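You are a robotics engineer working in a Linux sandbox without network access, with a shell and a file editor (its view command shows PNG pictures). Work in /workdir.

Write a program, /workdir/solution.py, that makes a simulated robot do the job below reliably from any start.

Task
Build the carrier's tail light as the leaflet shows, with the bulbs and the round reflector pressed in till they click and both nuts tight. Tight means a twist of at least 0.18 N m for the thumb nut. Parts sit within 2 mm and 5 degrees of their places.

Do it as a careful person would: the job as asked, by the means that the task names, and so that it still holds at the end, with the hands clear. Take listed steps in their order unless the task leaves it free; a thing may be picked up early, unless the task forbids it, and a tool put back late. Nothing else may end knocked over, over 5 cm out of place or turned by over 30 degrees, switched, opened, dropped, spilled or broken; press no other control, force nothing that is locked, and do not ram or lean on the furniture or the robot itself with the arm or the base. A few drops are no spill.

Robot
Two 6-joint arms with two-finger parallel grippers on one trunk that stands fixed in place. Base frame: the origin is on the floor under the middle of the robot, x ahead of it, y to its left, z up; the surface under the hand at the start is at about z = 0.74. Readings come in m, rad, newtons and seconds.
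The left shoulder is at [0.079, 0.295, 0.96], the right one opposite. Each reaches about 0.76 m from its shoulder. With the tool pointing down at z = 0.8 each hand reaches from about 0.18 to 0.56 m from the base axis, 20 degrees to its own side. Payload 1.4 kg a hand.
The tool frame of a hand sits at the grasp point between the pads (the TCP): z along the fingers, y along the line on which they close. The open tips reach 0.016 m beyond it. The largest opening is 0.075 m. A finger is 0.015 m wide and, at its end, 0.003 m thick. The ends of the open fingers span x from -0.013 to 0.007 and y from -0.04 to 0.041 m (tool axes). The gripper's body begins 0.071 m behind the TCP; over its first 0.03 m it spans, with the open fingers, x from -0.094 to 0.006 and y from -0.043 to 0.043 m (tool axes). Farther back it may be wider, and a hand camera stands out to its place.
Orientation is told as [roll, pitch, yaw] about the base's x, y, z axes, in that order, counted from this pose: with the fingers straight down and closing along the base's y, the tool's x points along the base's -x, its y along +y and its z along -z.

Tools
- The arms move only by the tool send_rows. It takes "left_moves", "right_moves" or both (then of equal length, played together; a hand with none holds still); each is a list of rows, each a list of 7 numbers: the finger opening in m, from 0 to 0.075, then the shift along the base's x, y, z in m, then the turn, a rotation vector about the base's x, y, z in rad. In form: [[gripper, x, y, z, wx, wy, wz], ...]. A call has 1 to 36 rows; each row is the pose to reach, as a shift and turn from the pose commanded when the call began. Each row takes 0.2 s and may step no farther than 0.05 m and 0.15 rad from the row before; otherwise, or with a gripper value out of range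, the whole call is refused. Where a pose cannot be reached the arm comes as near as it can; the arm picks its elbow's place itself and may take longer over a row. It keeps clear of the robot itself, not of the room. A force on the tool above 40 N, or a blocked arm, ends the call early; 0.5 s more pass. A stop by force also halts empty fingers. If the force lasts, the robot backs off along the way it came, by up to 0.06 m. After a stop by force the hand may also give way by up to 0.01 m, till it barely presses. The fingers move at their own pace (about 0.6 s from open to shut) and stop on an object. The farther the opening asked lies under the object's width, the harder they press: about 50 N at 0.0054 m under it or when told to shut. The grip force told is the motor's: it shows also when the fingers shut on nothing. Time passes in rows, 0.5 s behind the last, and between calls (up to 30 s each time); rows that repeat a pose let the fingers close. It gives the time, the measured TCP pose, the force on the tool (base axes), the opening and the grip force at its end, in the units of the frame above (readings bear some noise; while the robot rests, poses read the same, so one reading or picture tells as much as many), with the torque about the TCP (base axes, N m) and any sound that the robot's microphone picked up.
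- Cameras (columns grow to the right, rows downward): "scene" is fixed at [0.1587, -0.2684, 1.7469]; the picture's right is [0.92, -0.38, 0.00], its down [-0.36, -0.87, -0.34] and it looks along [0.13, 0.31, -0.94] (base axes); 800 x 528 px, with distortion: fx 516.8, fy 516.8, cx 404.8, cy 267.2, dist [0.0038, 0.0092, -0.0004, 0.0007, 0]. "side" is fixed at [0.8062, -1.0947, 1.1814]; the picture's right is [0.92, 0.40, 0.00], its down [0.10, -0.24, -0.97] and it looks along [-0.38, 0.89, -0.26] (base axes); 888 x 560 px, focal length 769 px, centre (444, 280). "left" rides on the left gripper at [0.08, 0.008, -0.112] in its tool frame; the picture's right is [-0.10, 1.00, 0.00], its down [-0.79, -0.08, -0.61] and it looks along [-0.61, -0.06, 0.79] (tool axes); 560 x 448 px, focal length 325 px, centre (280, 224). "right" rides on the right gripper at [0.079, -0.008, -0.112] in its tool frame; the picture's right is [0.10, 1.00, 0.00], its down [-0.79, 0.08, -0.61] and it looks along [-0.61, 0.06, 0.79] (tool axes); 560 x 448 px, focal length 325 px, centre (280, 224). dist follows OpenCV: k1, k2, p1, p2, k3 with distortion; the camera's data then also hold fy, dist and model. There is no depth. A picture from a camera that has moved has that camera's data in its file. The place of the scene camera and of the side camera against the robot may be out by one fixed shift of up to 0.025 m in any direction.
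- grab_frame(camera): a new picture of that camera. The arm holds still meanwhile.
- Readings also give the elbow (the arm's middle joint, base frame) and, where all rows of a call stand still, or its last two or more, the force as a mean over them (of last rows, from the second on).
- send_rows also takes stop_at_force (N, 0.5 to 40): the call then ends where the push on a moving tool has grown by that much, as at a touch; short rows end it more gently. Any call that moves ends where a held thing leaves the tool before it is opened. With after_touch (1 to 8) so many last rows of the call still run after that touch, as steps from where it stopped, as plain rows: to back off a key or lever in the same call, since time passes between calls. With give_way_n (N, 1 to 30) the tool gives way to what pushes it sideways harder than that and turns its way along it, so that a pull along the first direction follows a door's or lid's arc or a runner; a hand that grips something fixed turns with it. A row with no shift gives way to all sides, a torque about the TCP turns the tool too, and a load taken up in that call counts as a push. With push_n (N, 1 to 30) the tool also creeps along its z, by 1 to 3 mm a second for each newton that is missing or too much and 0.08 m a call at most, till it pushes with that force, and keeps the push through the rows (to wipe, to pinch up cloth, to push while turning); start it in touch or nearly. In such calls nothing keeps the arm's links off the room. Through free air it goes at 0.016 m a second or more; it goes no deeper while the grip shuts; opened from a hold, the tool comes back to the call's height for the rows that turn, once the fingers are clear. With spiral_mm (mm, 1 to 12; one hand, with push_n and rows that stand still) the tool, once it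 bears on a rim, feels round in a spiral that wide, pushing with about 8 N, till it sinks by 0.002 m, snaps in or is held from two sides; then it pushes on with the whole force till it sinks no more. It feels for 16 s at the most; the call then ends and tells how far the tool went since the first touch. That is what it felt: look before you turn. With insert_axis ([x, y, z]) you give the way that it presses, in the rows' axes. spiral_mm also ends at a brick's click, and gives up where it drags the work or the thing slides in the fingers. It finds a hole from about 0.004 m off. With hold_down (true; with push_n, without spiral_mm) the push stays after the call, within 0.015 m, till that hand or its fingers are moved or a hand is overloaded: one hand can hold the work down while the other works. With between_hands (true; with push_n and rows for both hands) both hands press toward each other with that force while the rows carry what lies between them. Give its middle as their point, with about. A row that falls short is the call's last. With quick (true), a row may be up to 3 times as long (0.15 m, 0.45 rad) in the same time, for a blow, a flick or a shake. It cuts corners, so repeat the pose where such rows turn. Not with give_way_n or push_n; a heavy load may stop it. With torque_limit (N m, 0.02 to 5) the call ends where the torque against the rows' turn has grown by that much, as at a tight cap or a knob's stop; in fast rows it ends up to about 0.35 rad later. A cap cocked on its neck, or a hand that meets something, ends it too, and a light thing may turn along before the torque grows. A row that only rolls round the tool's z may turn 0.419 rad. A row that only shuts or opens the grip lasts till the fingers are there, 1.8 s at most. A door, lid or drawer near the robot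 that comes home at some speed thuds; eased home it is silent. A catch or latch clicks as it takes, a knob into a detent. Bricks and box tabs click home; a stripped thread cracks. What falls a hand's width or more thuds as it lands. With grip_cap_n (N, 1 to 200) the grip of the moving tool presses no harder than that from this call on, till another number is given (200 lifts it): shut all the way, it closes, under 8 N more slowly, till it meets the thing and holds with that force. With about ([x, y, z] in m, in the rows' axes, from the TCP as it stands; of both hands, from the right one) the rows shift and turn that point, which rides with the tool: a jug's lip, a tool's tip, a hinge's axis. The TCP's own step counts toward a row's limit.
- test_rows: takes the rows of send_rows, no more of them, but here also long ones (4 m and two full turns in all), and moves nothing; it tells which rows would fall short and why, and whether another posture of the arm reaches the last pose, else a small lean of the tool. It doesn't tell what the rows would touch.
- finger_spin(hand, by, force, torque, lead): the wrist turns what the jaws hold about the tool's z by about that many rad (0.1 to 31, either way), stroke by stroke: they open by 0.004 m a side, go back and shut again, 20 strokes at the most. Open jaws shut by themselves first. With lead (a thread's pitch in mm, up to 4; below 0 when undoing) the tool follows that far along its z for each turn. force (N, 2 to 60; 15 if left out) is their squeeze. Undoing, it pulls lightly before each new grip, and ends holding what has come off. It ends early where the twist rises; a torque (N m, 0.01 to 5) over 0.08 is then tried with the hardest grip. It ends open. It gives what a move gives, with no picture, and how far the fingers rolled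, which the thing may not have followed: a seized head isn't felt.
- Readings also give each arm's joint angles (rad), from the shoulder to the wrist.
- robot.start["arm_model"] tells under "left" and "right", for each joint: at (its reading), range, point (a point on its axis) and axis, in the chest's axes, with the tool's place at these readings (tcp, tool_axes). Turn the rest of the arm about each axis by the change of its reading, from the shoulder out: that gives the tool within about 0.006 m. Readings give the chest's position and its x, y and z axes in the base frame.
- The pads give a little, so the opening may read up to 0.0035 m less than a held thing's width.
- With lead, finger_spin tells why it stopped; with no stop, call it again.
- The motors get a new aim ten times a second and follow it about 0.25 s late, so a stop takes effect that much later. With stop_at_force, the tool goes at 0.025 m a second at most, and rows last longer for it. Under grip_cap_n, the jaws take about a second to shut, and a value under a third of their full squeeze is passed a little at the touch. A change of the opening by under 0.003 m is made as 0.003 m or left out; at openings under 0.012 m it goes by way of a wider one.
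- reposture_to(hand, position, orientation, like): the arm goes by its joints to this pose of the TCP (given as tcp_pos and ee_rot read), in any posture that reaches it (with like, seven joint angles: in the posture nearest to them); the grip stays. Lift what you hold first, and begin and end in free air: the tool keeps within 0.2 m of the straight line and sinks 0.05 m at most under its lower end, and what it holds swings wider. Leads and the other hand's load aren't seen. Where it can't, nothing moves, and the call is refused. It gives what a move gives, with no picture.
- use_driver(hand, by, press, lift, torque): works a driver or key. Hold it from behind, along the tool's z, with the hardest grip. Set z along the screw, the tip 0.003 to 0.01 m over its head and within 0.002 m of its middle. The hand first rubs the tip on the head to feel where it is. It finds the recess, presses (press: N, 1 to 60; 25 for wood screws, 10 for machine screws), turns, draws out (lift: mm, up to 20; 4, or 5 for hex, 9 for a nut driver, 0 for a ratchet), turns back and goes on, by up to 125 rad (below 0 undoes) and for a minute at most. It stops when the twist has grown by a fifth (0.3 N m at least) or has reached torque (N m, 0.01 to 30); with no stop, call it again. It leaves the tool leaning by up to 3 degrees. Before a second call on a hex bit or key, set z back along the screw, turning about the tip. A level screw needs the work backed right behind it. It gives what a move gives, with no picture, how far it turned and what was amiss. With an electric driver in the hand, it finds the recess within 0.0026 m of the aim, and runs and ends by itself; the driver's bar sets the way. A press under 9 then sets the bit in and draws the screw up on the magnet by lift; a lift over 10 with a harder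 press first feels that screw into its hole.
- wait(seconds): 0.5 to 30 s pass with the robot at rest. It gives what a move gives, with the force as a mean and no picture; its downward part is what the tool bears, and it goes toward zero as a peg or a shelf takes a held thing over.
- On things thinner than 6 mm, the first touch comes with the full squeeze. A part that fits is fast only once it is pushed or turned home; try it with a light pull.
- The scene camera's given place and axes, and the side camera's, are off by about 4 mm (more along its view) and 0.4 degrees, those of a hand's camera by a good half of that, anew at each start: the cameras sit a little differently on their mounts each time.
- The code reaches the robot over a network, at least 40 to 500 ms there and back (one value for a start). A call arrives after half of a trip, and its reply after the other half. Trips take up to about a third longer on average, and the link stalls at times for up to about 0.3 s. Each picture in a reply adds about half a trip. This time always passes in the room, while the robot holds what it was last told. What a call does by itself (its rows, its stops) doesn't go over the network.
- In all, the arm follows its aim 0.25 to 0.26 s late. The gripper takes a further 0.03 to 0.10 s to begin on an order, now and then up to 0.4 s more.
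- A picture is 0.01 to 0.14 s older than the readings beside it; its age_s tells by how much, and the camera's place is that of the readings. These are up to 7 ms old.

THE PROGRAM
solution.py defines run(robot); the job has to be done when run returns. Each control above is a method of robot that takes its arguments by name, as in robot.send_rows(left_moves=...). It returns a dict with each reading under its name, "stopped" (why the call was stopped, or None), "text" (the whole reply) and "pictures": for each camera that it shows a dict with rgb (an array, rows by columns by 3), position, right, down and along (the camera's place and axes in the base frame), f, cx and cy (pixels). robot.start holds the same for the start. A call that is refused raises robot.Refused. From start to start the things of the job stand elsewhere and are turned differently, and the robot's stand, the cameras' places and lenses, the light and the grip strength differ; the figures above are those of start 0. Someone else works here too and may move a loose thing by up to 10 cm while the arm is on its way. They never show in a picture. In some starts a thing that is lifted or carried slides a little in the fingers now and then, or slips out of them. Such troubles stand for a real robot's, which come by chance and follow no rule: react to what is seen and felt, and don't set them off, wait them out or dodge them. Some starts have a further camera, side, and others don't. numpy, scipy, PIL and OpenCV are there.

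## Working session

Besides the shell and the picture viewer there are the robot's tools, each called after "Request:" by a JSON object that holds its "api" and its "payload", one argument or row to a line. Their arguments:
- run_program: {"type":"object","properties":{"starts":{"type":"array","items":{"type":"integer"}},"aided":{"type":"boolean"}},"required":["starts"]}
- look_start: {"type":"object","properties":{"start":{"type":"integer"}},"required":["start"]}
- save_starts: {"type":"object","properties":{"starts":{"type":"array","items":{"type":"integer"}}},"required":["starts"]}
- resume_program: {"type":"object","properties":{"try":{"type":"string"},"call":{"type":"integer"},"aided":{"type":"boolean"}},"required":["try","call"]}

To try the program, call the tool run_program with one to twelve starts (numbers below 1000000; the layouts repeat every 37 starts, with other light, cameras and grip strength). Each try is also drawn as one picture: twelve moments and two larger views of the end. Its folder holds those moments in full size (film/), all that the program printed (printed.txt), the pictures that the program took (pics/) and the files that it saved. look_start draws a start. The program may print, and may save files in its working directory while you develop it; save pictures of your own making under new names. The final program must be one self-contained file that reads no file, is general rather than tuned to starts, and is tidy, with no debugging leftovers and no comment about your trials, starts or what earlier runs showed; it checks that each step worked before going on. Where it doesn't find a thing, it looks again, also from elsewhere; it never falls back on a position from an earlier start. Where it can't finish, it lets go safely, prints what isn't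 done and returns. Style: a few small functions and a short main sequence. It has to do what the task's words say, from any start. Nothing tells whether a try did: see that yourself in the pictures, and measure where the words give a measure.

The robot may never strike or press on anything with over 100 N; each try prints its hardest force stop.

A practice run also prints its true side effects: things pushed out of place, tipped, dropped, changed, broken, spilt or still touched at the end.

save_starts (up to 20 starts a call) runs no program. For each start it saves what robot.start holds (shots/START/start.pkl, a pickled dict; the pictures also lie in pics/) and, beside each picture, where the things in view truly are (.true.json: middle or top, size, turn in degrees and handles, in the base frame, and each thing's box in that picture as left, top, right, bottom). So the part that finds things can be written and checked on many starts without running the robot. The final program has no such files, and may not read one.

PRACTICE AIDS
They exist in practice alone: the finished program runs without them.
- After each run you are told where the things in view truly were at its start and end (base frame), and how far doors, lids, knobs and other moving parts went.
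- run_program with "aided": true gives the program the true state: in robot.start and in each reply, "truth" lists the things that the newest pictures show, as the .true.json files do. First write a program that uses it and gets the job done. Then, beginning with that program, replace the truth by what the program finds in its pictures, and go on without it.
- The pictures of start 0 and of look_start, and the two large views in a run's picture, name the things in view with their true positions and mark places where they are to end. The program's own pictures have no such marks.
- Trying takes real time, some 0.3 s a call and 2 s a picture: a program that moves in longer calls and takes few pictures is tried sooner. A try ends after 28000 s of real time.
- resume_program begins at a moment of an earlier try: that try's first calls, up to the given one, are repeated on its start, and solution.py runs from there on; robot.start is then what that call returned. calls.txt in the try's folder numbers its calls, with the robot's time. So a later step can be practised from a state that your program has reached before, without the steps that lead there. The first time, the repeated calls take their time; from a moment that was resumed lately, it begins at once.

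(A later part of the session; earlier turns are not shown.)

```bash
cd /workdir && ls -la . src dev tmp | head -150 && wc -l src/*.py
```

```text
.:
total 188
drwxr-xr-x 13 agent agent  4096 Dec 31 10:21 .
drwxr-xr-x 22 root  root   4096 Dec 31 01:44 ..
drwxr-xr-x  2 agent agent  4096 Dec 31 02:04 __pycache__
-rw-r--r--  1 agent agent  9434 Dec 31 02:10 ba.py
-rw-r--r--  1 agent agent   345 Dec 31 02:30 build.py
drwxr-xr-x  2 agent agent  4096 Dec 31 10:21 ck
drwxr-xr-x  2 agent agent  4096 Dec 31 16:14 dev
-rw-r--r--  1 agent agent  3248 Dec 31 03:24 dv.py
-rw-r--r--  1 agent agent  2365 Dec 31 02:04 kin.py
-rw-r--r--  1 agent agent     0 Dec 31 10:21 lags.txt
drwxr-xr-x  2 agent agent  4096 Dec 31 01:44 pics
-rwxr-xr-x  1 agent agent   103 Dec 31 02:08 py
drwxr-xr-x 58 agent agent  4096 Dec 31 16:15 runs
drwxr-xr-x 42 agent agent  4096 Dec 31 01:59 shots
-rw-r--r--  1 agent agent   862 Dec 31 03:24 show.py
-rwxr-xr-x  1 agent agent   333 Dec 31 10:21 sm.sh
-rwxr-xr-x  1 agent agent   114 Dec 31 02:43 snap.sh
drwxr-xr-x  6 agent agent  4096 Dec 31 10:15 snaps
-rw-r--r--  1 agent agent 81717 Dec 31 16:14 solution.py
drwxr-xr-x  2 agent agent  4096 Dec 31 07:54 src
drwxr-xr-x  3 agent agent  4096 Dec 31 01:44 start0
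drwxr-xr-x  2 agent agent  4096 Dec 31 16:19 tmp
-rw-r--r--  1 agent agent     0 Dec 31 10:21 trace.txt
-rwxr-xr-x  1 agent agent   190 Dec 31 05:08 tt.sh
-rw-r--r--  1 agent agent  1357 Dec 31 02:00 util.py
drwxr-xr-x  2 agent agent  4096 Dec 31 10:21 views

dev:
total 48
drwxr-xr-x  2 agent agent 4096 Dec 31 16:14 .
drwxr-xr-x 13 agent agent 4096 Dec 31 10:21 ..
-rw-r--r--  1 agent agent 1614 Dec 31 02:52 close.py
-rw-r--r--  1 agent agent  228 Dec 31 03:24 e1.py
-rw-r--r--  1 agent agent  806 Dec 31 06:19 e2.py
-rw-r--r--  1 agent agent 5114 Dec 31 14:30 log.py
-rw-r--r--  1 agent agent  976 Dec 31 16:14 probe.py
-rw-r--r--  1 agent agent   12 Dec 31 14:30 short.py
-rw-r--r--  1 agent agent  512 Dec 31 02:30 survey.py
-rw-r--r--  1 agent agent 4598 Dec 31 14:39 x.py

src:
total 104
drwxr-xr-x  2 agent agent  4096 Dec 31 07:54 .
drwxr-xr-x 13 agent agent  4096 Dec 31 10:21 ..
-rw-r--r--  1 agent agent  3572 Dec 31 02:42 a_geometry.py
-rw-r--r--  1 agent agent 13696 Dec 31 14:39 b_models.py
-rw-r--r--  1 agent agent 10587 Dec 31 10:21 c_vision.py
-rw-r--r--  1 agent agent 10547 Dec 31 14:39 d_finding.py
-rw-r--r--  1 agent agent 11358 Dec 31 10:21 e_arm.py
-rw-r--r--  1 agent agent  8284 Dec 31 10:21 f_bench.py
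-rw-r--r--  1 agent agent  8130 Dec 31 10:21 g_planning.py
-rw-r--r--  1 agent agent  9445 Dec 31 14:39 h_skills.py
-rw-r--r--  1 agent agent  5305 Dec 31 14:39 i_job.py

tmp:
total 29628
drwxr-xr-x  2 agent agent    4096 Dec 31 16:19 .
drwxr-xr-x 13 agent agent    4096 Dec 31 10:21 ..
-rw-r--r--  1 agent agent  342351 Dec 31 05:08 a.png
-rw-r--r--  1 agent agent  630520 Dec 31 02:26 b.png
-rw-r--r--  1 agent agent     469 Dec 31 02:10 b1.py
-rw-r--r--  1 agent agent    1785 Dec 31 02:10 b2.py
-rw-r--r--  1 agent agent  716341 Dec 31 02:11 ba.pkl
-rw-r--r--  1 agent agent 1517718 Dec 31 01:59 c.png
-rw-r--r--  1 agent agent     760 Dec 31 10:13 c1.py
-rw-r--r--  1 agent agent     796 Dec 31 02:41 conv.py
-rw-r--r--  1 agent agent 3832919 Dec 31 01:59 d.png
-rw-r--r--  1 agent agent    1562 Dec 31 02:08 fr.py
-rw-r--r--  1 agent agent     458 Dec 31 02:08 fr2.py
-rw-r--r--  1 agent agent    1541 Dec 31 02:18 g1.py
-rw-r--r--  1 agent agent    1147 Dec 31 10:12 h1.py
-rw-r--r--  1 agent agent    1227 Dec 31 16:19 h2.py
-rw-r--r--  1 agent agent   43178 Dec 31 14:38 held.pkl
-rw-r--r--  1 agent agent  461198 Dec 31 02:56 ims0.pkl
-rw-r--r--  1 agent agent  230660 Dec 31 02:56 ims1.pkl
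-rw-r--r--  1 agent agent       5 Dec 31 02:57 ims13.pkl
-rw-r--r--  1 agent agent  691736 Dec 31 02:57 ims19.pkl
-rw-r--r--  1 agent agent  230660 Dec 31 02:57 ims20.pkl
-rw-r--r--  1 agent agent  461198 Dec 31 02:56 ims26.pkl
-rw-r--r--  1 agent agent       5 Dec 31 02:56 ims27.pkl
-rw-r--r--  1 agent agent  461198 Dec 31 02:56 ims29.pkl
-rw-r--r--  1 agent agent       5 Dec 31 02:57 ims33.pkl
-rw-r--r--  1 agent agent       5 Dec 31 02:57 ims34.pkl
-rw-r--r--  1 agent agent       5 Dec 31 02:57 ims36.pkl
-rw-r--r--  1 agent agent       5 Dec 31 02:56 ims6.pkl
-rw-r--r--  1 agent agent  461198 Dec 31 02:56 imsa.pkl
-rw-r--r--  1 agent agent  307506 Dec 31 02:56 imsb.pkl
-rw-r--r--  1 agent agent  264786 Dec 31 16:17 k1.pkl
-rw-r--r--  1 agent agent    1421 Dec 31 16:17 k1.py
-rw-r--r--  1 agent agent    1784 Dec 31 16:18 k2.py
-rw-r--r--  1 agent agent    1908 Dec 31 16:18 k3.py
-rw-r--r--  1 agent agent     493 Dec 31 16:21 l1.py
-rw-r--r--  1 agent agent     738 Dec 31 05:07 l2.py
-rw-r--r--  1 agent agent     566 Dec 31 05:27 l3.py
-rw-r--r--  1 agent agent     468 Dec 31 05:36 l4.py
-rw-r--r--  1 agent agent    1239 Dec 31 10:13 l5.py
-rw-r--r--  1 agent agent    1151 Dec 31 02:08 o.py
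-rw-r--r--  1 agent agent 3883964 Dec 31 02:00 o0.png
-rw-r--r--  1 agent agent    2164 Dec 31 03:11 o1
-rw-r--r--  1 agent agent 3791077 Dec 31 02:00 o1.png
-rw-r--r--  1 agent agent    2108 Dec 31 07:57 o1.txt
-rw-r--r--  1 agent agent    2152 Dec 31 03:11 o2
-rw-r--r--  1 agent agent 3814385 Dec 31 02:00 o2.png
-rw-r--r--  1 agent agent    2127 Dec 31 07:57 o2.txt
-rw-r--r--  1 agent agent 3927079 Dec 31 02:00 o3.png
-rw-r--r--  1 agent agent    1175 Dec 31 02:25 p1.py
-rw-r--r--  1 agent agent     990 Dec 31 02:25 p2.py
-rw-r--r--  1 agent agent     380 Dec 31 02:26 p3.py
-rw-r--r--  1 agent agent     472 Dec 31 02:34 p4.py
-rw-r--r--  1 agent agent    1095 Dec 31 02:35 p5.py
-rw-r--r--  1 agent agent    3515 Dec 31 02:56 parts0.pkl
-rw-r--r--  1 agent agent    3515 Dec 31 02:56 parts1.pkl
-rw-r--r--  1 agent agent    3515 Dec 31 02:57 parts13.pkl
-rw-r--r--  1 agent agent    3515 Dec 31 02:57 parts19.pkl
-rw-r--r--  1 agent agent    3515 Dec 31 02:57 parts20.pkl
-rw-r--r--  1 agent agent    3515 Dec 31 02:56 parts26.pkl
-rw-r--r--  1 agent agent    3515 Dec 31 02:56 parts27.pkl
-rw-r--r--  1 agent agent    3515 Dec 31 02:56 parts29.pkl
-rw-r--r--  1 agent agent    3515 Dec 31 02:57 parts33.pkl
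-rw-r--r--  1 agent agent    3515 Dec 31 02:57 parts34.pkl
-rw-r--r--  1 agent agent    3515 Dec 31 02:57 parts36.pkl
-rw-r--r--  1 agent agent    3515 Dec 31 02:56 parts6.pkl
-rw-r--r--  1 agent agent    3754 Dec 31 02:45 prof.py
-rw-r--r--  1 agent agent     760 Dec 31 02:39 q1.py
-rw-r--r--  1 agent agent    1025 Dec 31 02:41 q2.py
-rw-r--r--  1 agent agent     717 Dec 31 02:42 q3.py
-rw-r--r--  1 agent agent    1706 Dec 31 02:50 q4.py
-rw-r--r--  1 agent agent     277 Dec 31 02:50 q4.sh
-rw-r--r--  1 agent agent    1378 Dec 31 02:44 q5.py
-rw-r--r--  1 agent agent    1021 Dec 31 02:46 q6.py
-rw-r--r--  1 agent agent     843 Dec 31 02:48 q7.py
-rw-r--r--  1 agent agent     630 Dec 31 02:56 q8.py
-rw-r--r--  1 agent agent     238 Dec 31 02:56 q8.sh
-rw-r--r--  1 agent agent    1107 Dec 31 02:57 q9.py
-rw-r--r--  1 agent agent    1709 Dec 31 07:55 r1.py
-rw-r--r--  1 agent agent    1028 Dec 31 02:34 replay.py
-rw-r--r--  1 agent agent  668163 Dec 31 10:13 s1.png
-rw-r--r--  1 agent agent    1093 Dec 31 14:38 s1.py
-rw-r--r--  1 agent agent  158996 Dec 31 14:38 s2.pkl
-rw-r--r--  1 agent agent    1582 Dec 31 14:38 s2.py
-rw-r--r--  1 agent agent     460 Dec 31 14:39 s3.py
-rw-r--r--  1 agent agent 2238536 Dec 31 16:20 show.png
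-rw-r--r--  1 agent agent  880073 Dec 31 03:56 show1.png
-rw-r--r--  1 agent agent     284 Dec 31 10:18 u1.py
-rw-r--r--  1 agent agent    1064 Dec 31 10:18 u2.py
-rw-r--r--  1 agent agent     548 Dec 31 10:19 u3.py
-rw-r--r--  1 agent agent     610 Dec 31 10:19 u4.py
  109 src/a_geometry.py
  266 src/b_models.py
  210 src/c_vision.py
  193 src/d_finding.py
  212 src/e_arm.py
  156 src/f_bench.py
  159 src/g_planning.py
  209 src/h_skills.py
  132 src/i_job.py
 1646 total
```

```bash
cd /workdir && cat src/a_geometry.py src/b_models.py
```

```text
import itertools
from dataclasses import dataclass, field, replace
from functools import cached_property, lru_cache

import cv2
import numpy as np
from scipy import ndimage
from scipy.spatial.transform import Rotation

MM, DEG = 1e-3, np.pi / 180
X, Y, Z = np.eye(3)


# ------------------------------------------------------------------ poses

def norm(v):
    return np.linalg.norm(v, axis=-1)


def unit(v):
    return v / np.maximum(norm(v), 1e-12)[..., None]


def dot(a, b):
    return (a * b).sum(-1)


def angle(a, b):
    return np.arccos(np.clip(dot(a, b), -1, 1))


def shift(v):
    v = np.asarray(v, float)
    pose = np.tile(np.eye(4), v.shape[:-1] + (1, 1))
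    pose[..., :3, 3] = v
    return pose


def turn(axis, by=1.0):
    v = np.multiply.outer(by, axis)
    pose = shift(0 * v)
    pose[..., :3, :3] = Rotation.from_rotvec(v).as_matrix()
    return pose


def frame(origin, axis, toward=X + 0.01 * Y):
    """The pose at origin with its z along axis and its x on the side of toward."""
    y = unit(np.cross(axis, toward + 1e-9 * Y))
    pose = shift(origin)
    pose[:3, :3] = np.c_[np.cross(y, axis), y, axis]
    return pose


def carry(pose, points):
    return points @ np.swapaxes(pose[..., :3, :3], -1, -2) + pose[..., None, :3, 3]


def nudge(pose, step):
    """The pose shifted by step[:3] and turned about its own origin by step[3:]."""
    return shift(pose[:3, 3] + step[:3]) @ turn(step[3:]) @ shift(-pose[:3, 3]) @ pose


def between(a, b):
    """The step that nudges pose a to pose b."""
    return np.r_[b[:3, 3] - a[:3, 3], Rotation.from_matrix(b[:3, :3] @ a[:3, :3].T).as_rotvec()]


inverse = np.linalg.inv
DOWN = turn(Y, np.pi)


# ------------------------------------------------------------------ arm kinematics
# Joints: heading, upper arm's elevation, elbow bend, wrist bend, side swing, roll.

SIDES = {'left': 1, 'right': -1}
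SHOULDER = np.array([0.06, 0.3, 0.96])
STEP, UPPER, FORE, DROP = 0.02, 0.264, 0.2522, 0.074
WRIST = np.array([-0.0439, 0, -0.1662])
JOINT_AXES = np.array([Z, -Y, Y, -Y, X, Z])
JOINT_MIN = np.array([-2.0, -0.45, 0.12, -0.17, -1.5, -2.05])
JOINT_MAX = np.array([2.0, 2.6, 2.75, 2.8, 1.5, 2.05])


def links(q, side):
    """The poses of the six links and, last, of the tool."""
    offsets = [SHOULDER * [1, side, 1], STEP * X, UPPER * X, FORE * X, -DROP * Z, 0 * Z]
    local = shift(offsets) @ turn(JOINT_AXES * q[:, None])
    return np.array(list(itertools.accumulate([*local, DOWN @ shift(-WRIST)], np.matmul)))


def joints(tool, side):
    """The joint angles for tool poses; the elbow's bend is zero for those out of reach."""
    x, y, z = (tool[..., :3, k] for k in range(3))
    wrist = tool[..., :3, 3] + tool[..., :3, :3] @ WRIST - SHOULDER * [1, side, 1]
    heading = np.arctan2(wrist[..., 1], wrist[..., 0])
    c, s = np.cos(heading), np.sin(heading)
    lean = np.arctan2(c * z[..., 0] + s * z[..., 1], -z[..., 2])
    swing = np.arcsin(np.clip(c * z[..., 1] - s * z[..., 0], -1, 1))
    ahead = np.stack([np.cos(lean) * c, np.cos(lean) * s, np.sin(lean)], -1)
    roll = np.arctan2(-dot(y, ahead), -dot(x, ahead))
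    out = norm(wrist[..., :2]) - STEP - DROP * np.sin(lean)
    up = wrist[..., 2] + DROP * np.cos(lean)
    bend = np.arccos(np.clip((out ** 2 + up ** 2 - UPPER ** 2 - FORE ** 2) / (2 * UPPER * FORE), -1, 1))
    rise = np.arctan2(up, out) + np.arctan2(FORE * np.sin(bend), UPPER + FORE * np.cos(bend))
    return np.stack([heading, rise, bend, lean - rise + bend, swing, roll], -1)


def joint_room(q):
    return np.minimum(q - JOINT_MIN, JOINT_MAX - q).min(-1)
from a_geometry import *


# ------------------------------------------------------------------ what the things look like
# All places are in the board's frame: the origin lies on the floor under the middle of the
# housing, x points across the housing toward the leaflet, y along it to the left.

TABLE, BOARD, HOUSING = 0.740, 0.749, 0.7626
BOARD_X, BOARD_Y = (-0.1923, 0.1361), 0.3292
SOCKETS = 0.056 * np.arange(2, -3, -1)
STUDS, THREAD_PITCH = (0.168, -0.168), 0.001
SOCKET_TOP, STUD_TOP, TAB_TOP, TAB_X = 0.7804, 0.787, 0.7635, -0.057
RACKS = ((0.027, 3), (-0.028, 2))
RACK_Y, RACK_PITCH, RACK_TOP = -0.268, 0.042, 0.759
# Where the foot of each kind of part is when it is home, from left to right.
SEATS = {'cup': [(0, y, 0.769) for y in SOCKETS], 'bulb': [(0, y, 0.769) for y in SOCKETS],
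         'lens': [(0, y, 0.763) for y in SOCKETS], 'bezel': [(0, 0, 0.766)], 'nut': [(0, y, 0.775) for y in STUDS],
         'reflector': [(TAB_X, 0, 0.756)]}
BEZEL_REST = np.array([0.097, 0, 0.759])


def line_edge(a, b, outward, rounding, face):
    """Edge points, one a row: place, direction, the side face's normal, the rounding radius and,
    where the side face differs in shade from the top, its height."""
    a, b = np.array(a), np.array(b)
    count = max(2, int(norm(b - a) / (5 * MM)))
    points = a + np.outer(np.arange(count) + 0.5, b - a) / count - rounding * (outward + Z)
    return np.c_[points, np.tile([*unit(b - a), *outward, rounding, face], (count, 1))]


def ring_edge(x, y, z, radius, face=0.0):
    """The top edge of a boss or, with a radius below zero, of a hole."""
    count = int(8 + abs(radius) / MM)
    around = (np.arange(count) + 0.5) * 2 * np.pi / count
    out = np.c_[np.cos(around), np.sin(around), 0 * around]
    return np.c_[[x, y, z] + radius * out, np.cross(Z, out), out, 0 * around, 0 * around + face]


def box_edges(x0, x1, y0, y1, z, face=0.0, rounding=0.0, corner=2 * MM):
    sides = [((x, y0 + corner, z), (x, y1 - corner, z), normal) for x, normal in ((x0, -X), (x1, X))]
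    sides += [((x0 + corner, y, z), (x1 - corner, y, z), normal) for y, normal in ((y0, -Y), (y1, Y))]
    return np.vstack([line_edge(*side, rounding, face) for side in sides])


def block(x0, x1, y0, y1, top):
    """An upright solid as a row: middle, half sizes, turn, rounding radius, top, slope of the top."""
    return [(x0 + x1) / 2, (y0 + y1) / 2, (x1 - x0) / 2, (y1 - y0) / 2, 0, 0, top, 0]


def post(x, y, radius, top):
    return [x, y, 0, 0, 0, radius, top, 0]


def fixture():
    """The edges and the solids of the board with the housing in its cleats."""
    boxes = [(*BOARD_X, -BOARD_Y, BOARD_Y, BOARD)]
    boxes += [(x - 0.0142, x + 0.0142, RACK_Y - half, RACK_Y + half, RACK_TOP)
              for x, holes in RACKS for half in [holes * RACK_PITCH / 2 - 0.0037]]
    for side in (1, -1):
        boxes += [(*sorted([0.034 * s, 0.0425 * s]), *sorted([0.0841 * side, 0.1575 * side]), 0.7536)
                  for s in (1, -1)]
        boxes += [(-0.0193, 0.0193, *sorted([0.187 * side, 0.1957 * side]), 0.7536)]
    housing, tab = (-0.033, 0.033, -0.186, 0.186, HOUSING), (-0.079, -0.028, -0.025, 0.025, 0.755)
    posts = [(0, y, SOCKET_TOP, 0.011) for y in SOCKETS] + [(0, y, STUD_TOP, 0.002) for y in STUDS]
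    posts += [(TAB_X, 0, TAB_TOP, 0.0107), (-0.093, -0.27, 0.758, 0.01)]
    posts += [(0.0901 - 0.072 * (k // 2), 0.302 - 0.068 * (k % 2), 0.7505, 0.0104) for k in range(5)]
    holes = [(0, y, SOCKET_TOP, -0.0077) for y in SOCKETS] + [(TAB_X, 0, TAB_TOP, -0.0045)]
    holes += [(x, RACK_Y + RACK_PITCH * (k - (n - 1) / 2), RACK_TOP, -0.0077) for x, n in RACKS for k in range(n)]
    edges = [box_edges(*box, face=box[4] - BOARD or BOARD - TABLE) for box in boxes]
    edges += [box_edges(-0.1907, -0.1773, -0.055, 0.055, BOARD, face=1)]
    edges += [box_edges(*housing, 0, 3 * MM, 6 * MM), box_edges(*tab, 0, 2 * MM, 4 * MM)]
    edges += [ring_edge(x, y, z, r, face=z - BOARD + 4 * MM) for x, y, z, r in posts + holes]
    solids = [block(*box) for box in boxes + [housing, tab]] + [post(x, y, max(r, 5 * MM), z) for x, y, z, r in posts]
    return np.vstack(edges), np.array(solids)


FIXTURE_EDGES, FIXTURE_SOLIDS = fixture()
# The table, and the space that the tray of cloths and the folded shirt take beside the board.
FURNITURE = [block(-2, 2, -2, 2, TABLE), block(0.028, 0.32, 0.367, 0.8, 0.782), block(0.06, 0.3, 0.41, 0.8, 0.88),
             block(0.025, 0.38, -0.8, -0.367, 0.772)]


def silhouette(edges, eye):
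    """Those edge points that show as one clear line, with their directions."""
    sight = unit(eye - edges[:, :3])
    facing = dot(sight, edges[:, 6:9])
    clear = (facing < 0) | (facing * edges[:, 10] > 0.008 * norm(eye - edges[:, :3]))
    edges, sight = edges[clear], sight[clear]
    out = unit(np.cross(edges[:, 3:6], sight))
    out *= np.sign(dot(out, edges[:, 6:9] + Z))[:, None]
    return edges[:, :3] + out * edges[:, 9:10], edges[:, 3:6]


def distance(points, solids):
    """From each point to each solid; below zero inside."""
    x, y, half_x, half_y, yaw, radius, top, slope = solids.T.astype(np.float32)
    points = points[..., None, :].astype(np.float32)
    dx, dy, c, s = points[..., 0] - x, points[..., 1] - y, np.cos(yaw), np.sin(yaw)
    u, v = abs(c * dx + s * dy) - half_x, abs(c * dy - s * dx) - half_y
    beside = np.sqrt(np.maximum(u, 0) ** 2 + np.maximum(v, 0) ** 2) + np.minimum(np.maximum(u, v), 0) - radius
    above = (points[..., 2] - top - slope * (c * dx + s * dy)) / np.sqrt(1 + slope ** 2)
    return np.where((beside > 0) & (above > 0), np.sqrt(beside ** 2 + above ** 2), np.maximum(beside, above))


def hidden(points, eye, solids):
    """Whether a solid stands between the eye and each point."""
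    sight = unit(eye - points)
    steps = np.array([2, 4, 7, 11, 16, 23, 31, 40, 52, 66]) * MM
    return (distance(points[:, None] + steps[:, None] * sight[:, None], solids) < -0.3 * MM).any((1, 2))


def ground(points):
    on_board = (BOARD_X[0] < points[..., 0]) & (points[..., 0] < BOARD_X[1]) & (abs(points[..., 1]) < BOARD_Y)
    return np.where(on_board, BOARD, TABLE)


class Shape:
    """A turned part. Its section runs from the foot round the outside to the top, as
    (radius, height) in mm, with a third number where the corner shows as a line."""

    def __init__(self, *section):
        self.section = np.array([corner[:2] for corner in section]) * MM
        self.marked = [len(corner) > 2 for corner in section]
        self.radius, self.height = self.section.max(0)
        self.inside = np.zeros((400, 400), np.uint8)
        cv2.fillPoly(self.inside, [np.round(self.section * 4000).astype(np.int32) + [0, 1]], 1)

    @lru_cache(maxsize=None)
    def outline(self, degrees):
        """The points and directions of its lines, seen from the x side, so far off its axis."""
        eye = self.height / 2 * Z + 0.2 * (np.sin(degrees * DEG) * X + np.cos(degrees * DEG) * Z)
        runs = np.roll(self.section, -1, 0) - self.section
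        normals = unit(runs[:, ::-1] * [1, -1])
        points, directions, sources = [], [], []
        for k, (r, z) in enumerate(self.section):
            ring = ring_edge(0, 0, z, r)
            before, after = (dot(eye - ring[:, :3], n[0] * ring[:, 6:9] + n[1] * Z) > 0 for n in normals[[k - 1, k]])
            convex = normals[k - 1] @ runs[k] < 0
            shows = (r > 0) & ((convex & (before != after)) | (self.marked[k] & before & after))
            points += [*ring[shows, :3]]
            directions += [*ring[shows, 3:6]]
            cosine = (r - normals[k, 1] * (eye[2] - z) / max(normals[k, 0], 1e-9)) / max(eye[0], 1e-9)
            if normals[k, 0] > 0 and abs(cosine) < 1:
                count = int(norm(runs[k]) / (3 * MM) + 0.5)
                for side, i in itertools.product((1, -1), range(count)):
                    plane = np.array([[cosine, side * np.sqrt(1 - cosine ** 2), 0], Z])
                    points.append((self.section[k] + runs[k] * (i + 0.5) / count) @ plane)
                    directions.append(unit(runs[k]) @ plane)
            sources += [k] * (len(points) - len(sources))
        points, directions = np.array(points), np.array(directions)
        rays = points[:, None] + np.arange(1, 60, 0.7)[:, None] * MM * unit(eye - points)[:, None]
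        cells = np.clip(np.stack([rays[..., 2] * 4000 + 1.5, norm(rays[..., :2]) * 4000 + 1.5]), 0, 399).astype(int)
        seen = self.inside[cells[0], cells[1]].sum(1) < 3
        points, directions, sources = points[seen], directions[seen], np.array(sources)[seen]
        sight = unit(points - eye)
        normals = unit(np.cross(directions, sight))
        gaps = 0.2 * (sight[:, None] - sight)
        alike = (norm(gaps) < 3 * MM) & (abs(dot(gaps, normals)) < 1.2 * MM) & (abs(normals @ normals.T) > 0.9)
        single = ~(alike & (sources[:, None] < sources)).any(1)
        return points[single], directions[single]


SHAPES = {
    'cup': Shape((11.6, 0, 1), (14.3, 0, 1), (14.3, 7, 1), (18.1, 15, 1), (18.1, 22, 1), (16, 22, 1), (16, 15), (11.8, 7)),
    'bulb': Shape((0, 0), (6.3, 0), (7.2, 1), (7.2, 15, 1), (9.3, 16), (9.3, 29), (7.6, 33), (4, 35.2), (0, 36)),
    'lens': Shape((21, 0, 1), (26.4, 0), (26.4, 2.7, 1), (23.6, 2.7), (22.5, 46.5, 1), (0, 48), (0, 45), (21, 45)),
    'nut': Shape((3.3, 0, 1), (7, 0, 1), (7, 8, 1), (12.2, 8, 1), (12.2, 19, 1), (3, 19, 1)),
    'reflector': Shape((0, 0), (4, 0), (4, 8), (20, 8), (20, 17, 1), (17.5, 17, 1), (0, 18)),
}


class Bezel:
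    """The flat frame; its own x runs across it and its origin is in the middle of its underside."""
    width, length, height, radius = 0.058, 0.3666, 0.009, 0.185
    edges = np.vstack([box_edges(-width / 2, width / 2, -length / 2, length / 2, height, height, corner=12 * MM)]
                      + [ring_edge(0, y, 0.009, -0.0242, 0.009) for y in SOCKETS]
                      + [ring_edge(0, y, 0.009, -0.0033, 0.009) for y in STUDS])


class Leaflet:
    """The leaning sheet; its origin is in the middle of its foot."""
    width, length, height, radius = 0.15, 0.42, 0.258, 0.25
    edges = box_edges(0, 0.298, -0.21, 0.21, 0, face=1)
    edges[:, :9] = (edges[:, :9].reshape(-1, 3) @ turn(Y, -60 * DEG)[:3, :3].T).reshape(-1, 9)


SHAPES.update(bezel=Bezel(), leaflet=Leaflet())


@dataclass(eq=False)
class Part:
    kind: str
    pose: np.ndarray
    colour: str = ''
    seated: bool = False
    mishaps: int = 0

    @property
    def shape(self):
        return SHAPES[self.kind]

    @property
    def axis(self):
        return self.pose[:3, 2]

    @property
    def middle(self):
        return self.pose[:3, 3] + self.axis * self.shape.height / 2

    @property
    def marks(self):
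        """The points of its foot that have to come over their places."""
        return carry(self.pose, np.outer([1, -1], SOCKETS[0] * Y) if self.kind == 'bezel' else 0 * X)

    def at(self, pose):
        return replace(self, pose=pose)

    def lines(self, eye):
        if self.kind in ('bezel', 'leaflet'):
            pose = self.pose
            points, directions = silhouette(self.shape.edges, carry(inverse(pose), eye)[0])
        else:
            pose = frame(self.pose[:3, 3], self.axis, eye - self.middle)
            points, directions = self.shape.outline(2 * round(angle(unit(eye - self.middle), self.axis) / DEG / 2))
        return carry(pose, points), directions @ pose[:3, :3].T

    def balls(self):
        """Points on its skin, as balls of no size."""
        if self.kind == 'bezel':
            points = self.shape.edges[::6, :3] * [1, 1, 0]
        else:
            rims = self.shape.section[cv2.convexHull(self.shape.section.astype(np.float32), returnPoints=False)[:, 0]]
            points = np.vstack([ring_edge(0, 0, z, r)[::3, :3] for r, z in rims if r])
        return np.c_[carry(self.pose, points), np.zeros(len(points))]

    def solid(self):
        shape, (x, y, z) = self.shape, self.middle
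        yaw = np.arctan2(*self.pose[1::-1, 0])
        if self.kind == 'bezel':
            return [x, y, shape.width / 2, shape.length / 2, yaw, 0, z + shape.height / 2, 0]
        if self.kind == 'leaflet':
            x, y, _ = carry(self.pose, shape.width / 2 * X)[0]
            return [x, y, shape.width / 2, shape.length / 2, yaw, 0, z, shape.height / shape.width]
        flat = norm(self.axis[:2])
        top = self.pose[2, 3] + (shape.section @ [flat, self.axis[2]]).max()
        length = max(flat * shape.height / 2 - 0.4 * flat * shape.radius, 0)
        return [x, y, length, 0, np.arctan2(*self.axis[1::-1]), shape.radius, top, 0]


# The finger by its height along the tool: z, x of its back edge, thickness (mm).
FINGER = np.array([(16, -6, 3), (11, -11, 3.7), (5, -17, 5), (-3, -24, 7), (-10, -30, 9), (-17, -36, 11), (-25, -43, 13),
                   (-33, -50, 15.5), (-40, -56, 18), (-45, -66, 20), (-50, -77, 22), (-56, -88, 24), (-71, -94, 27)]) * MM
BODY_POINTS = np.array(list(itertools.product(np.linspace(-94, 6, 4), np.linspace(-43, 43, 5), (-71, -101)))) * MM


def finger_points(opening, side):
    return np.array([(x, side * (opening / 2 + share * thick), z) for z, back, thick in FINGER
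                     for x, share in ((back, 0), (back, 0.5), (back, 1), (back / 2, 1), (7 * MM, 0), (7 * MM, 1))])


def hand_balls(opening):
    """The hand as balls (x, y, z, radius) in the tool's frame."""
    skin = np.vstack([finger_points(opening, 1), finger_points(opening, -1), BODY_POINTS])
    camera = [(87, 0, -123, 27)] + [(x, 0, -125, 12) for x in (15, 35, 55)]
    wrist = [(-44, 0, -125, 34), (-44, 0, -170, 45), (-80, 0, -175, 40), (-44, 0, -215, 45)]
    return np.vstack([np.c_[skin, np.zeros(len(skin))], np.array(camera + wrist) * MM])
```

```bash
cd /workdir && cat src/c_vision.py
```

```text
from b_models import *


# ------------------------------------------------------------------ fitting models to pictures

class View:
    """A picture, the pose of its camera, and the pixels that nothing of the robot covers."""

    def __init__(self, picture, pose):
        self.rgb, self.f, self.pose = picture['rgb'], picture['f'], pose
        self.centre = np.array([picture['cx'], picture['cy']]) - 0.5
        if 'dist' in picture:
            lens = np.array([[self.f, 0, self.centre[0]], [0, picture.get('fy', self.f), self.centre[1]], Z])
            plain = lens.copy()
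            plain[1, 1] = self.f
            self.rgb = cv2.undistort(self.rgb, lens, np.array(picture['dist'], float), None, plain)
        self.smooth = cv2.GaussianBlur(self.rgb, (0, 0), 0.8)
        self.open = np.zeros(self.rgb.shape[:2], np.uint8)
        self.open[4:-4, 4:-4] = 1

    @property
    def eye(self):
        return self.pose[:3, 3]

    @cached_property
    def edges(self):
        return edge_maps(self, 0.3)

    @cached_property
    def broad_edges(self):
        return cv2.dilate(self.edges.astype(np.int16), np.ones((3, 3))).astype(np.int8)

    def pixels(self, points):
        seen = (points - self.eye) @ self.pose[:3, :3]
        return self.f * seen[..., :2] / np.maximum(seen[..., 2:], MM) + self.centre

    def sample(self, image, pixels):
        x, y = np.moveaxis(np.clip(pixels + 0.5, 0, np.array(image.shape[1::-1]) - 1).astype(int), -1, 0)
        return image[y, x]

    def sees(self, points):
        return self.sample(self.open, self.pixels(points)) > 0

    def blot(self, mask, points, margin):
        """Clears from the mask what lies within the points' hull, or within margin pixels of it."""
        if len(points):
            hull = cv2.convexHull(np.clip(self.pixels(points), -3000, 3000).round().astype(np.int32))
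            cv2.fillConvexPoly(mask, hull, 0)
            cv2.polylines(mask, [hull], True, 0, 2 * margin + 1)

    def project(self, points, directions):
        """The pixels of points on lines, and the unit normals of those lines in the picture."""
        pixels = self.pixels(points)
        return pixels, unit(self.pixels(points + 0.1 * MM * directions) - pixels)[:, ::-1] * [1, -1]

    def match(self, points, directions, reach):
        """For each point on a line: how many pixels off the nearest strong edge lies, how far to
        trust that, and how that distance changes as the point shifts."""
        if not len(points):
            return np.zeros(0), np.zeros(0), np.zeros((0, 3))
        pixels, normals = self.project(points, directions)
        steps = np.arange(-reach - 1.5, reach + 1.6, 0.5)
        colours = 0
        for aside in (-1.2, 0, 1.2):
            at = (pixels + aside * normals[:, ::-1] * [1, -1])[:, None] + steps[:, None] * normals[:, None]
            colours += cv2.remap(self.smooth, at.astype(np.float32), None, cv2.INTER_CUBIC) / 3
        steps, contrast = steps[2:-2], norm(colours[:, 4:] - colours[:, :-4])
        left, middle, right = contrast[:, :-2], contrast[:, 1:-1], contrast[:, 2:]
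        peaks = (middle >= left) * (middle > right) * np.sqrt(middle) * np.exp(-(steps[1:-1] / reach) ** 2)
        best = np.arange(len(points)), peaks.argmax(1)
        a, b, c = left[best], middle[best], right[best]
        offsets = steps[1:-1][best[1]] + np.clip(0.25 * (a - c) / np.minimum(a - 2 * b + c, -1e-6), -0.5, 0.5)
        seen = (points - self.eye) @ self.pose[:3, :3]
        slopes = self.f / seen[:, 2:] * np.c_[normals, -dot(normals, seen[:, :2]) / seen[:, 2]]
        return offsets, np.clip((b - 6) / 30, 0, 1) * (peaks[best] > 0), slopes @ self.pose[:3, :3].T


def adjust(prior, doubt, measure, reaches, start=None):
    """The pose that agrees best with a prior of this covariance and with the edges. measure(pose,
    reach) gives their offsets, weights and derivatives. Gives the pose, its covariance, and how much
    of the edges' length was found in place."""
    pose, firmness = prior if start is None else start, inverse(doubt)
    for reach in reaches:
        offsets, trust, slopes = measure(pose, reach)
        step = np.zeros(6)
        for _ in range(4):
            weighted = slopes.T * trust / (1 + ((offsets - slopes @ step) / (0.35 * reach)) ** 2) / 0.5
            spread = inverse(weighted @ slopes + firmness)
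            step = spread @ (weighted @ offsets + firmness @ between(pose, prior))
        pose = nudge(pose, step)
    return pose, spread, np.sqrt(trust) * (abs(offsets - slopes @ step) < 1)


def fixture_lines(view, solids):
    points, directions = silhouette(FIXTURE_EDGES, view.eye)
    seen = view.sees(points)
    seen[seen] = ~hidden(points[seen], view.eye, solids)
    return points[seen], directions[seen]


def edge_maps(view, blur):
    """For each of eight directions, how much more edge there is along it than across it (up to 100).
    All clear edges count alike, and each only along its ridge."""
    image = view.smooth.astype(np.float32)
    gx, gy = cv2.Sobel(image, -1, 1, 0) / 8, cv2.Sobel(image, -1, 0, 1) / 8
    xx, xy, yy = (cv2.transform(a * b, np.ones((1, 3))) for a, b in ((gx, gx), (gx, gy), (gy, gy)))
    faint = 4 + (cv2.blur(image.mean(2), (15, 15)) / 32) ** 2
    scale = view.open / (np.maximum(xx + yy, 2 * cv2.GaussianBlur(xx + yy, (0, 0), 2)) + faint)
    maps = [cv2.GaussianBlur(((xx - yy) * np.cos(a) + 2 * xy * np.sin(a)) * scale, (0, 0), blur)
            for a in np.arange(8) * np.pi / 4]
    return (np.dstack(maps) * 100).astype(np.int8)


def direction_index(normals):
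    return np.round(np.arctan2(normals[:, 1], normals[:, 0]) * 8 / np.pi).astype(int) % 8


def rough_cameras(view, doubt, span=48):
    """A few poses of the camera, drawn by its covariance and then panned, that put the board's edges
    near those in the picture."""
    maps = np.pad(edge_maps(view, 2.5), ((span, span), (span, span), (0, 0))).transpose(2, 0, 1).copy()
    given, options = view.pose, []
    points, directions = (rows[::2] for rows in silhouette(FIXTURE_EDGES, view.eye))
    for step in np.random.default_rng(0).multivariate_normal(np.zeros(6), 1.5 * doubt, 200):
        view.pose = nudge(given, step)
        seen = view.sees(points)
        pixels, normals = view.project(points[seen], directions[seen])
        score = np.zeros((span + 1, span + 1), np.int32)
        for (x, y), k in zip(pixels.round().astype(int), direction_index(normals)):
            score += maps[k, y:y + 2 * span + 1:2, x:x + 2 * span + 1:2]
        y, x = np.array(np.unravel_index(score.argmax(), score.shape)) * 2 - span
        options.append((score.max(), view.pose @ turn(np.array([y, -x, 0]) / view.f / 1.1)))
    view.pose = given
    return [pose for _, pose in sorted(options, key=lambda option: -option[0])[:5]]


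def locate_camera(view, doubt, solids):
    """Corrects the view's pose by the board's edges. Gives the covariance, or None if they don't fit."""
    prior = view.pose
    rough = np.trace(doubt[3:, 3:]) + np.trace(doubt[:3, :3]) / 0.25 ** 2 > 0.035 ** 2

    def measure(pose, reach):
        view.pose = pose
        points, directions = fixture_lines(view, solids)
        offsets, trust, slopes = view.match(points, directions, reach)
        return offsets, trust, -np.c_[slopes, np.cross(points - view.eye, slopes)]

    if rough:
        fits = [adjust(prior, doubt, measure, (9, 7, 5, 4, 3, 2, 2), start) for start in rough_cameras(view, doubt)]
    else:
        fits = [adjust(prior, doubt, measure, (6, 4, 3, 2))]
    pose, spread, view.found = max(fits, key=lambda fit: fit[2].sum())
    found, share = view.found.sum(), view.found.mean() if len(view.found) else 0
    good = any(found > least and share > part for least, part in (((35, 0.8), (100, 0.66)) if rough else ((25, 0.6), (120, 0.48))))
    view.pose = pose if good else prior
    return spread if good else None


def fit_part(part, views, doubt, solids=None, reaches=(5, 3, 2, 2)):
    """The part moved to fit the views."""
    lift = shift(part.shape.height / 2 * Z)

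    def measure(centre, reach):
        trial, rows = part.at(centre @ inverse(lift)), []
        for view in views:
            points, directions = trial.lines(view.eye)
            if solids is not None:
                seen = view.sees(points) & ~hidden(points, view.eye, solids)
                points, directions = points[seen], directions[seen]
            offsets, trust, slopes = view.match(points, directions, reach)
            trust *= min(1, 20 / (len(points) + 1))
            rows.append((offsets, trust, np.c_[slopes, np.cross(points - trial.middle, slopes)]))
        return map(np.concatenate, zip(*rows))

    return part.at(adjust(part.pose @ lift, doubt, measure, reaches)[0] @ inverse(lift))


def doubt_of(mm, degrees):
    return np.diag(np.r_[np.ones(3) * mm * MM, np.ones(3) * degrees * DEG] ** 2)


def camera_pose(picture):
    pose = shift(picture['position'])
    pose[:3, :3] = Rotation.from_matrix(np.c_[picture['right'], picture['down'], picture['along']]).as_matrix()
    return pose


def grid(xs, ys, z):
    return np.array(list(itertools.product(xs, ys, [z])))


def find_board(picture):
    """The robot's base in the board's frame, from a picture of the fixed camera."""
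    view = View(picture, camera_pose(picture))
    red, _, blue = np.moveaxis(view.smooth.astype(np.float32), -1, 0)
    warmth = (red - blue) / (red + blue + 20)
    wood = np.clip((warmth - np.median(warmth)) * 10, 0, 1)
    maps = edge_maps(view, 2.0) / np.float32(100)
    edges = FIXTURE_EDGES[(FIXTURE_EDGES[:, 9] > 0) | (FIXTURE_EDGES[:, 2] == BOARD)][::5]
    inside = grid((-0.17, -0.11, -0.05, 0.053), np.linspace(-0.31, 0.31, 10), BOARD)
    outside = np.vstack([grid((-0.02, 0.02, -0.21, 0.155), np.linspace(-0.17, 0.17, 7), BOARD),
                         grid(np.linspace(-0.17, 0.12, 6), (-0.345, 0.345), BOARD)])
    places, options = grid(np.arange(0.25, 0.7, 0.005), np.arange(-0.25, 0.25, 0.005), 0), []
    for spin in turn(Z, np.arange(-15, 16, 3) * DEG):
        ways = direction_index(view.project(carry(spin, edges[:, :3]) + 0.45 * X, carry(spin, edges[:, 3:6]))[1])
        cues = [(maps[..., k], point, 1) for k, point in zip(ways, edges[:, :3])]
        cues += [(wood, point, 1) for point in inside] + [(wood, point, -1) for point in outside]
        score = sum(sign * view.sample(image, view.pixels(places + carry(spin, point))) for image, point, sign in cues)
        options.append((score.max(), shift(places[score.argmax()]) @ spin))
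    return inverse(max(options, key=lambda option: option[0])[1])
```

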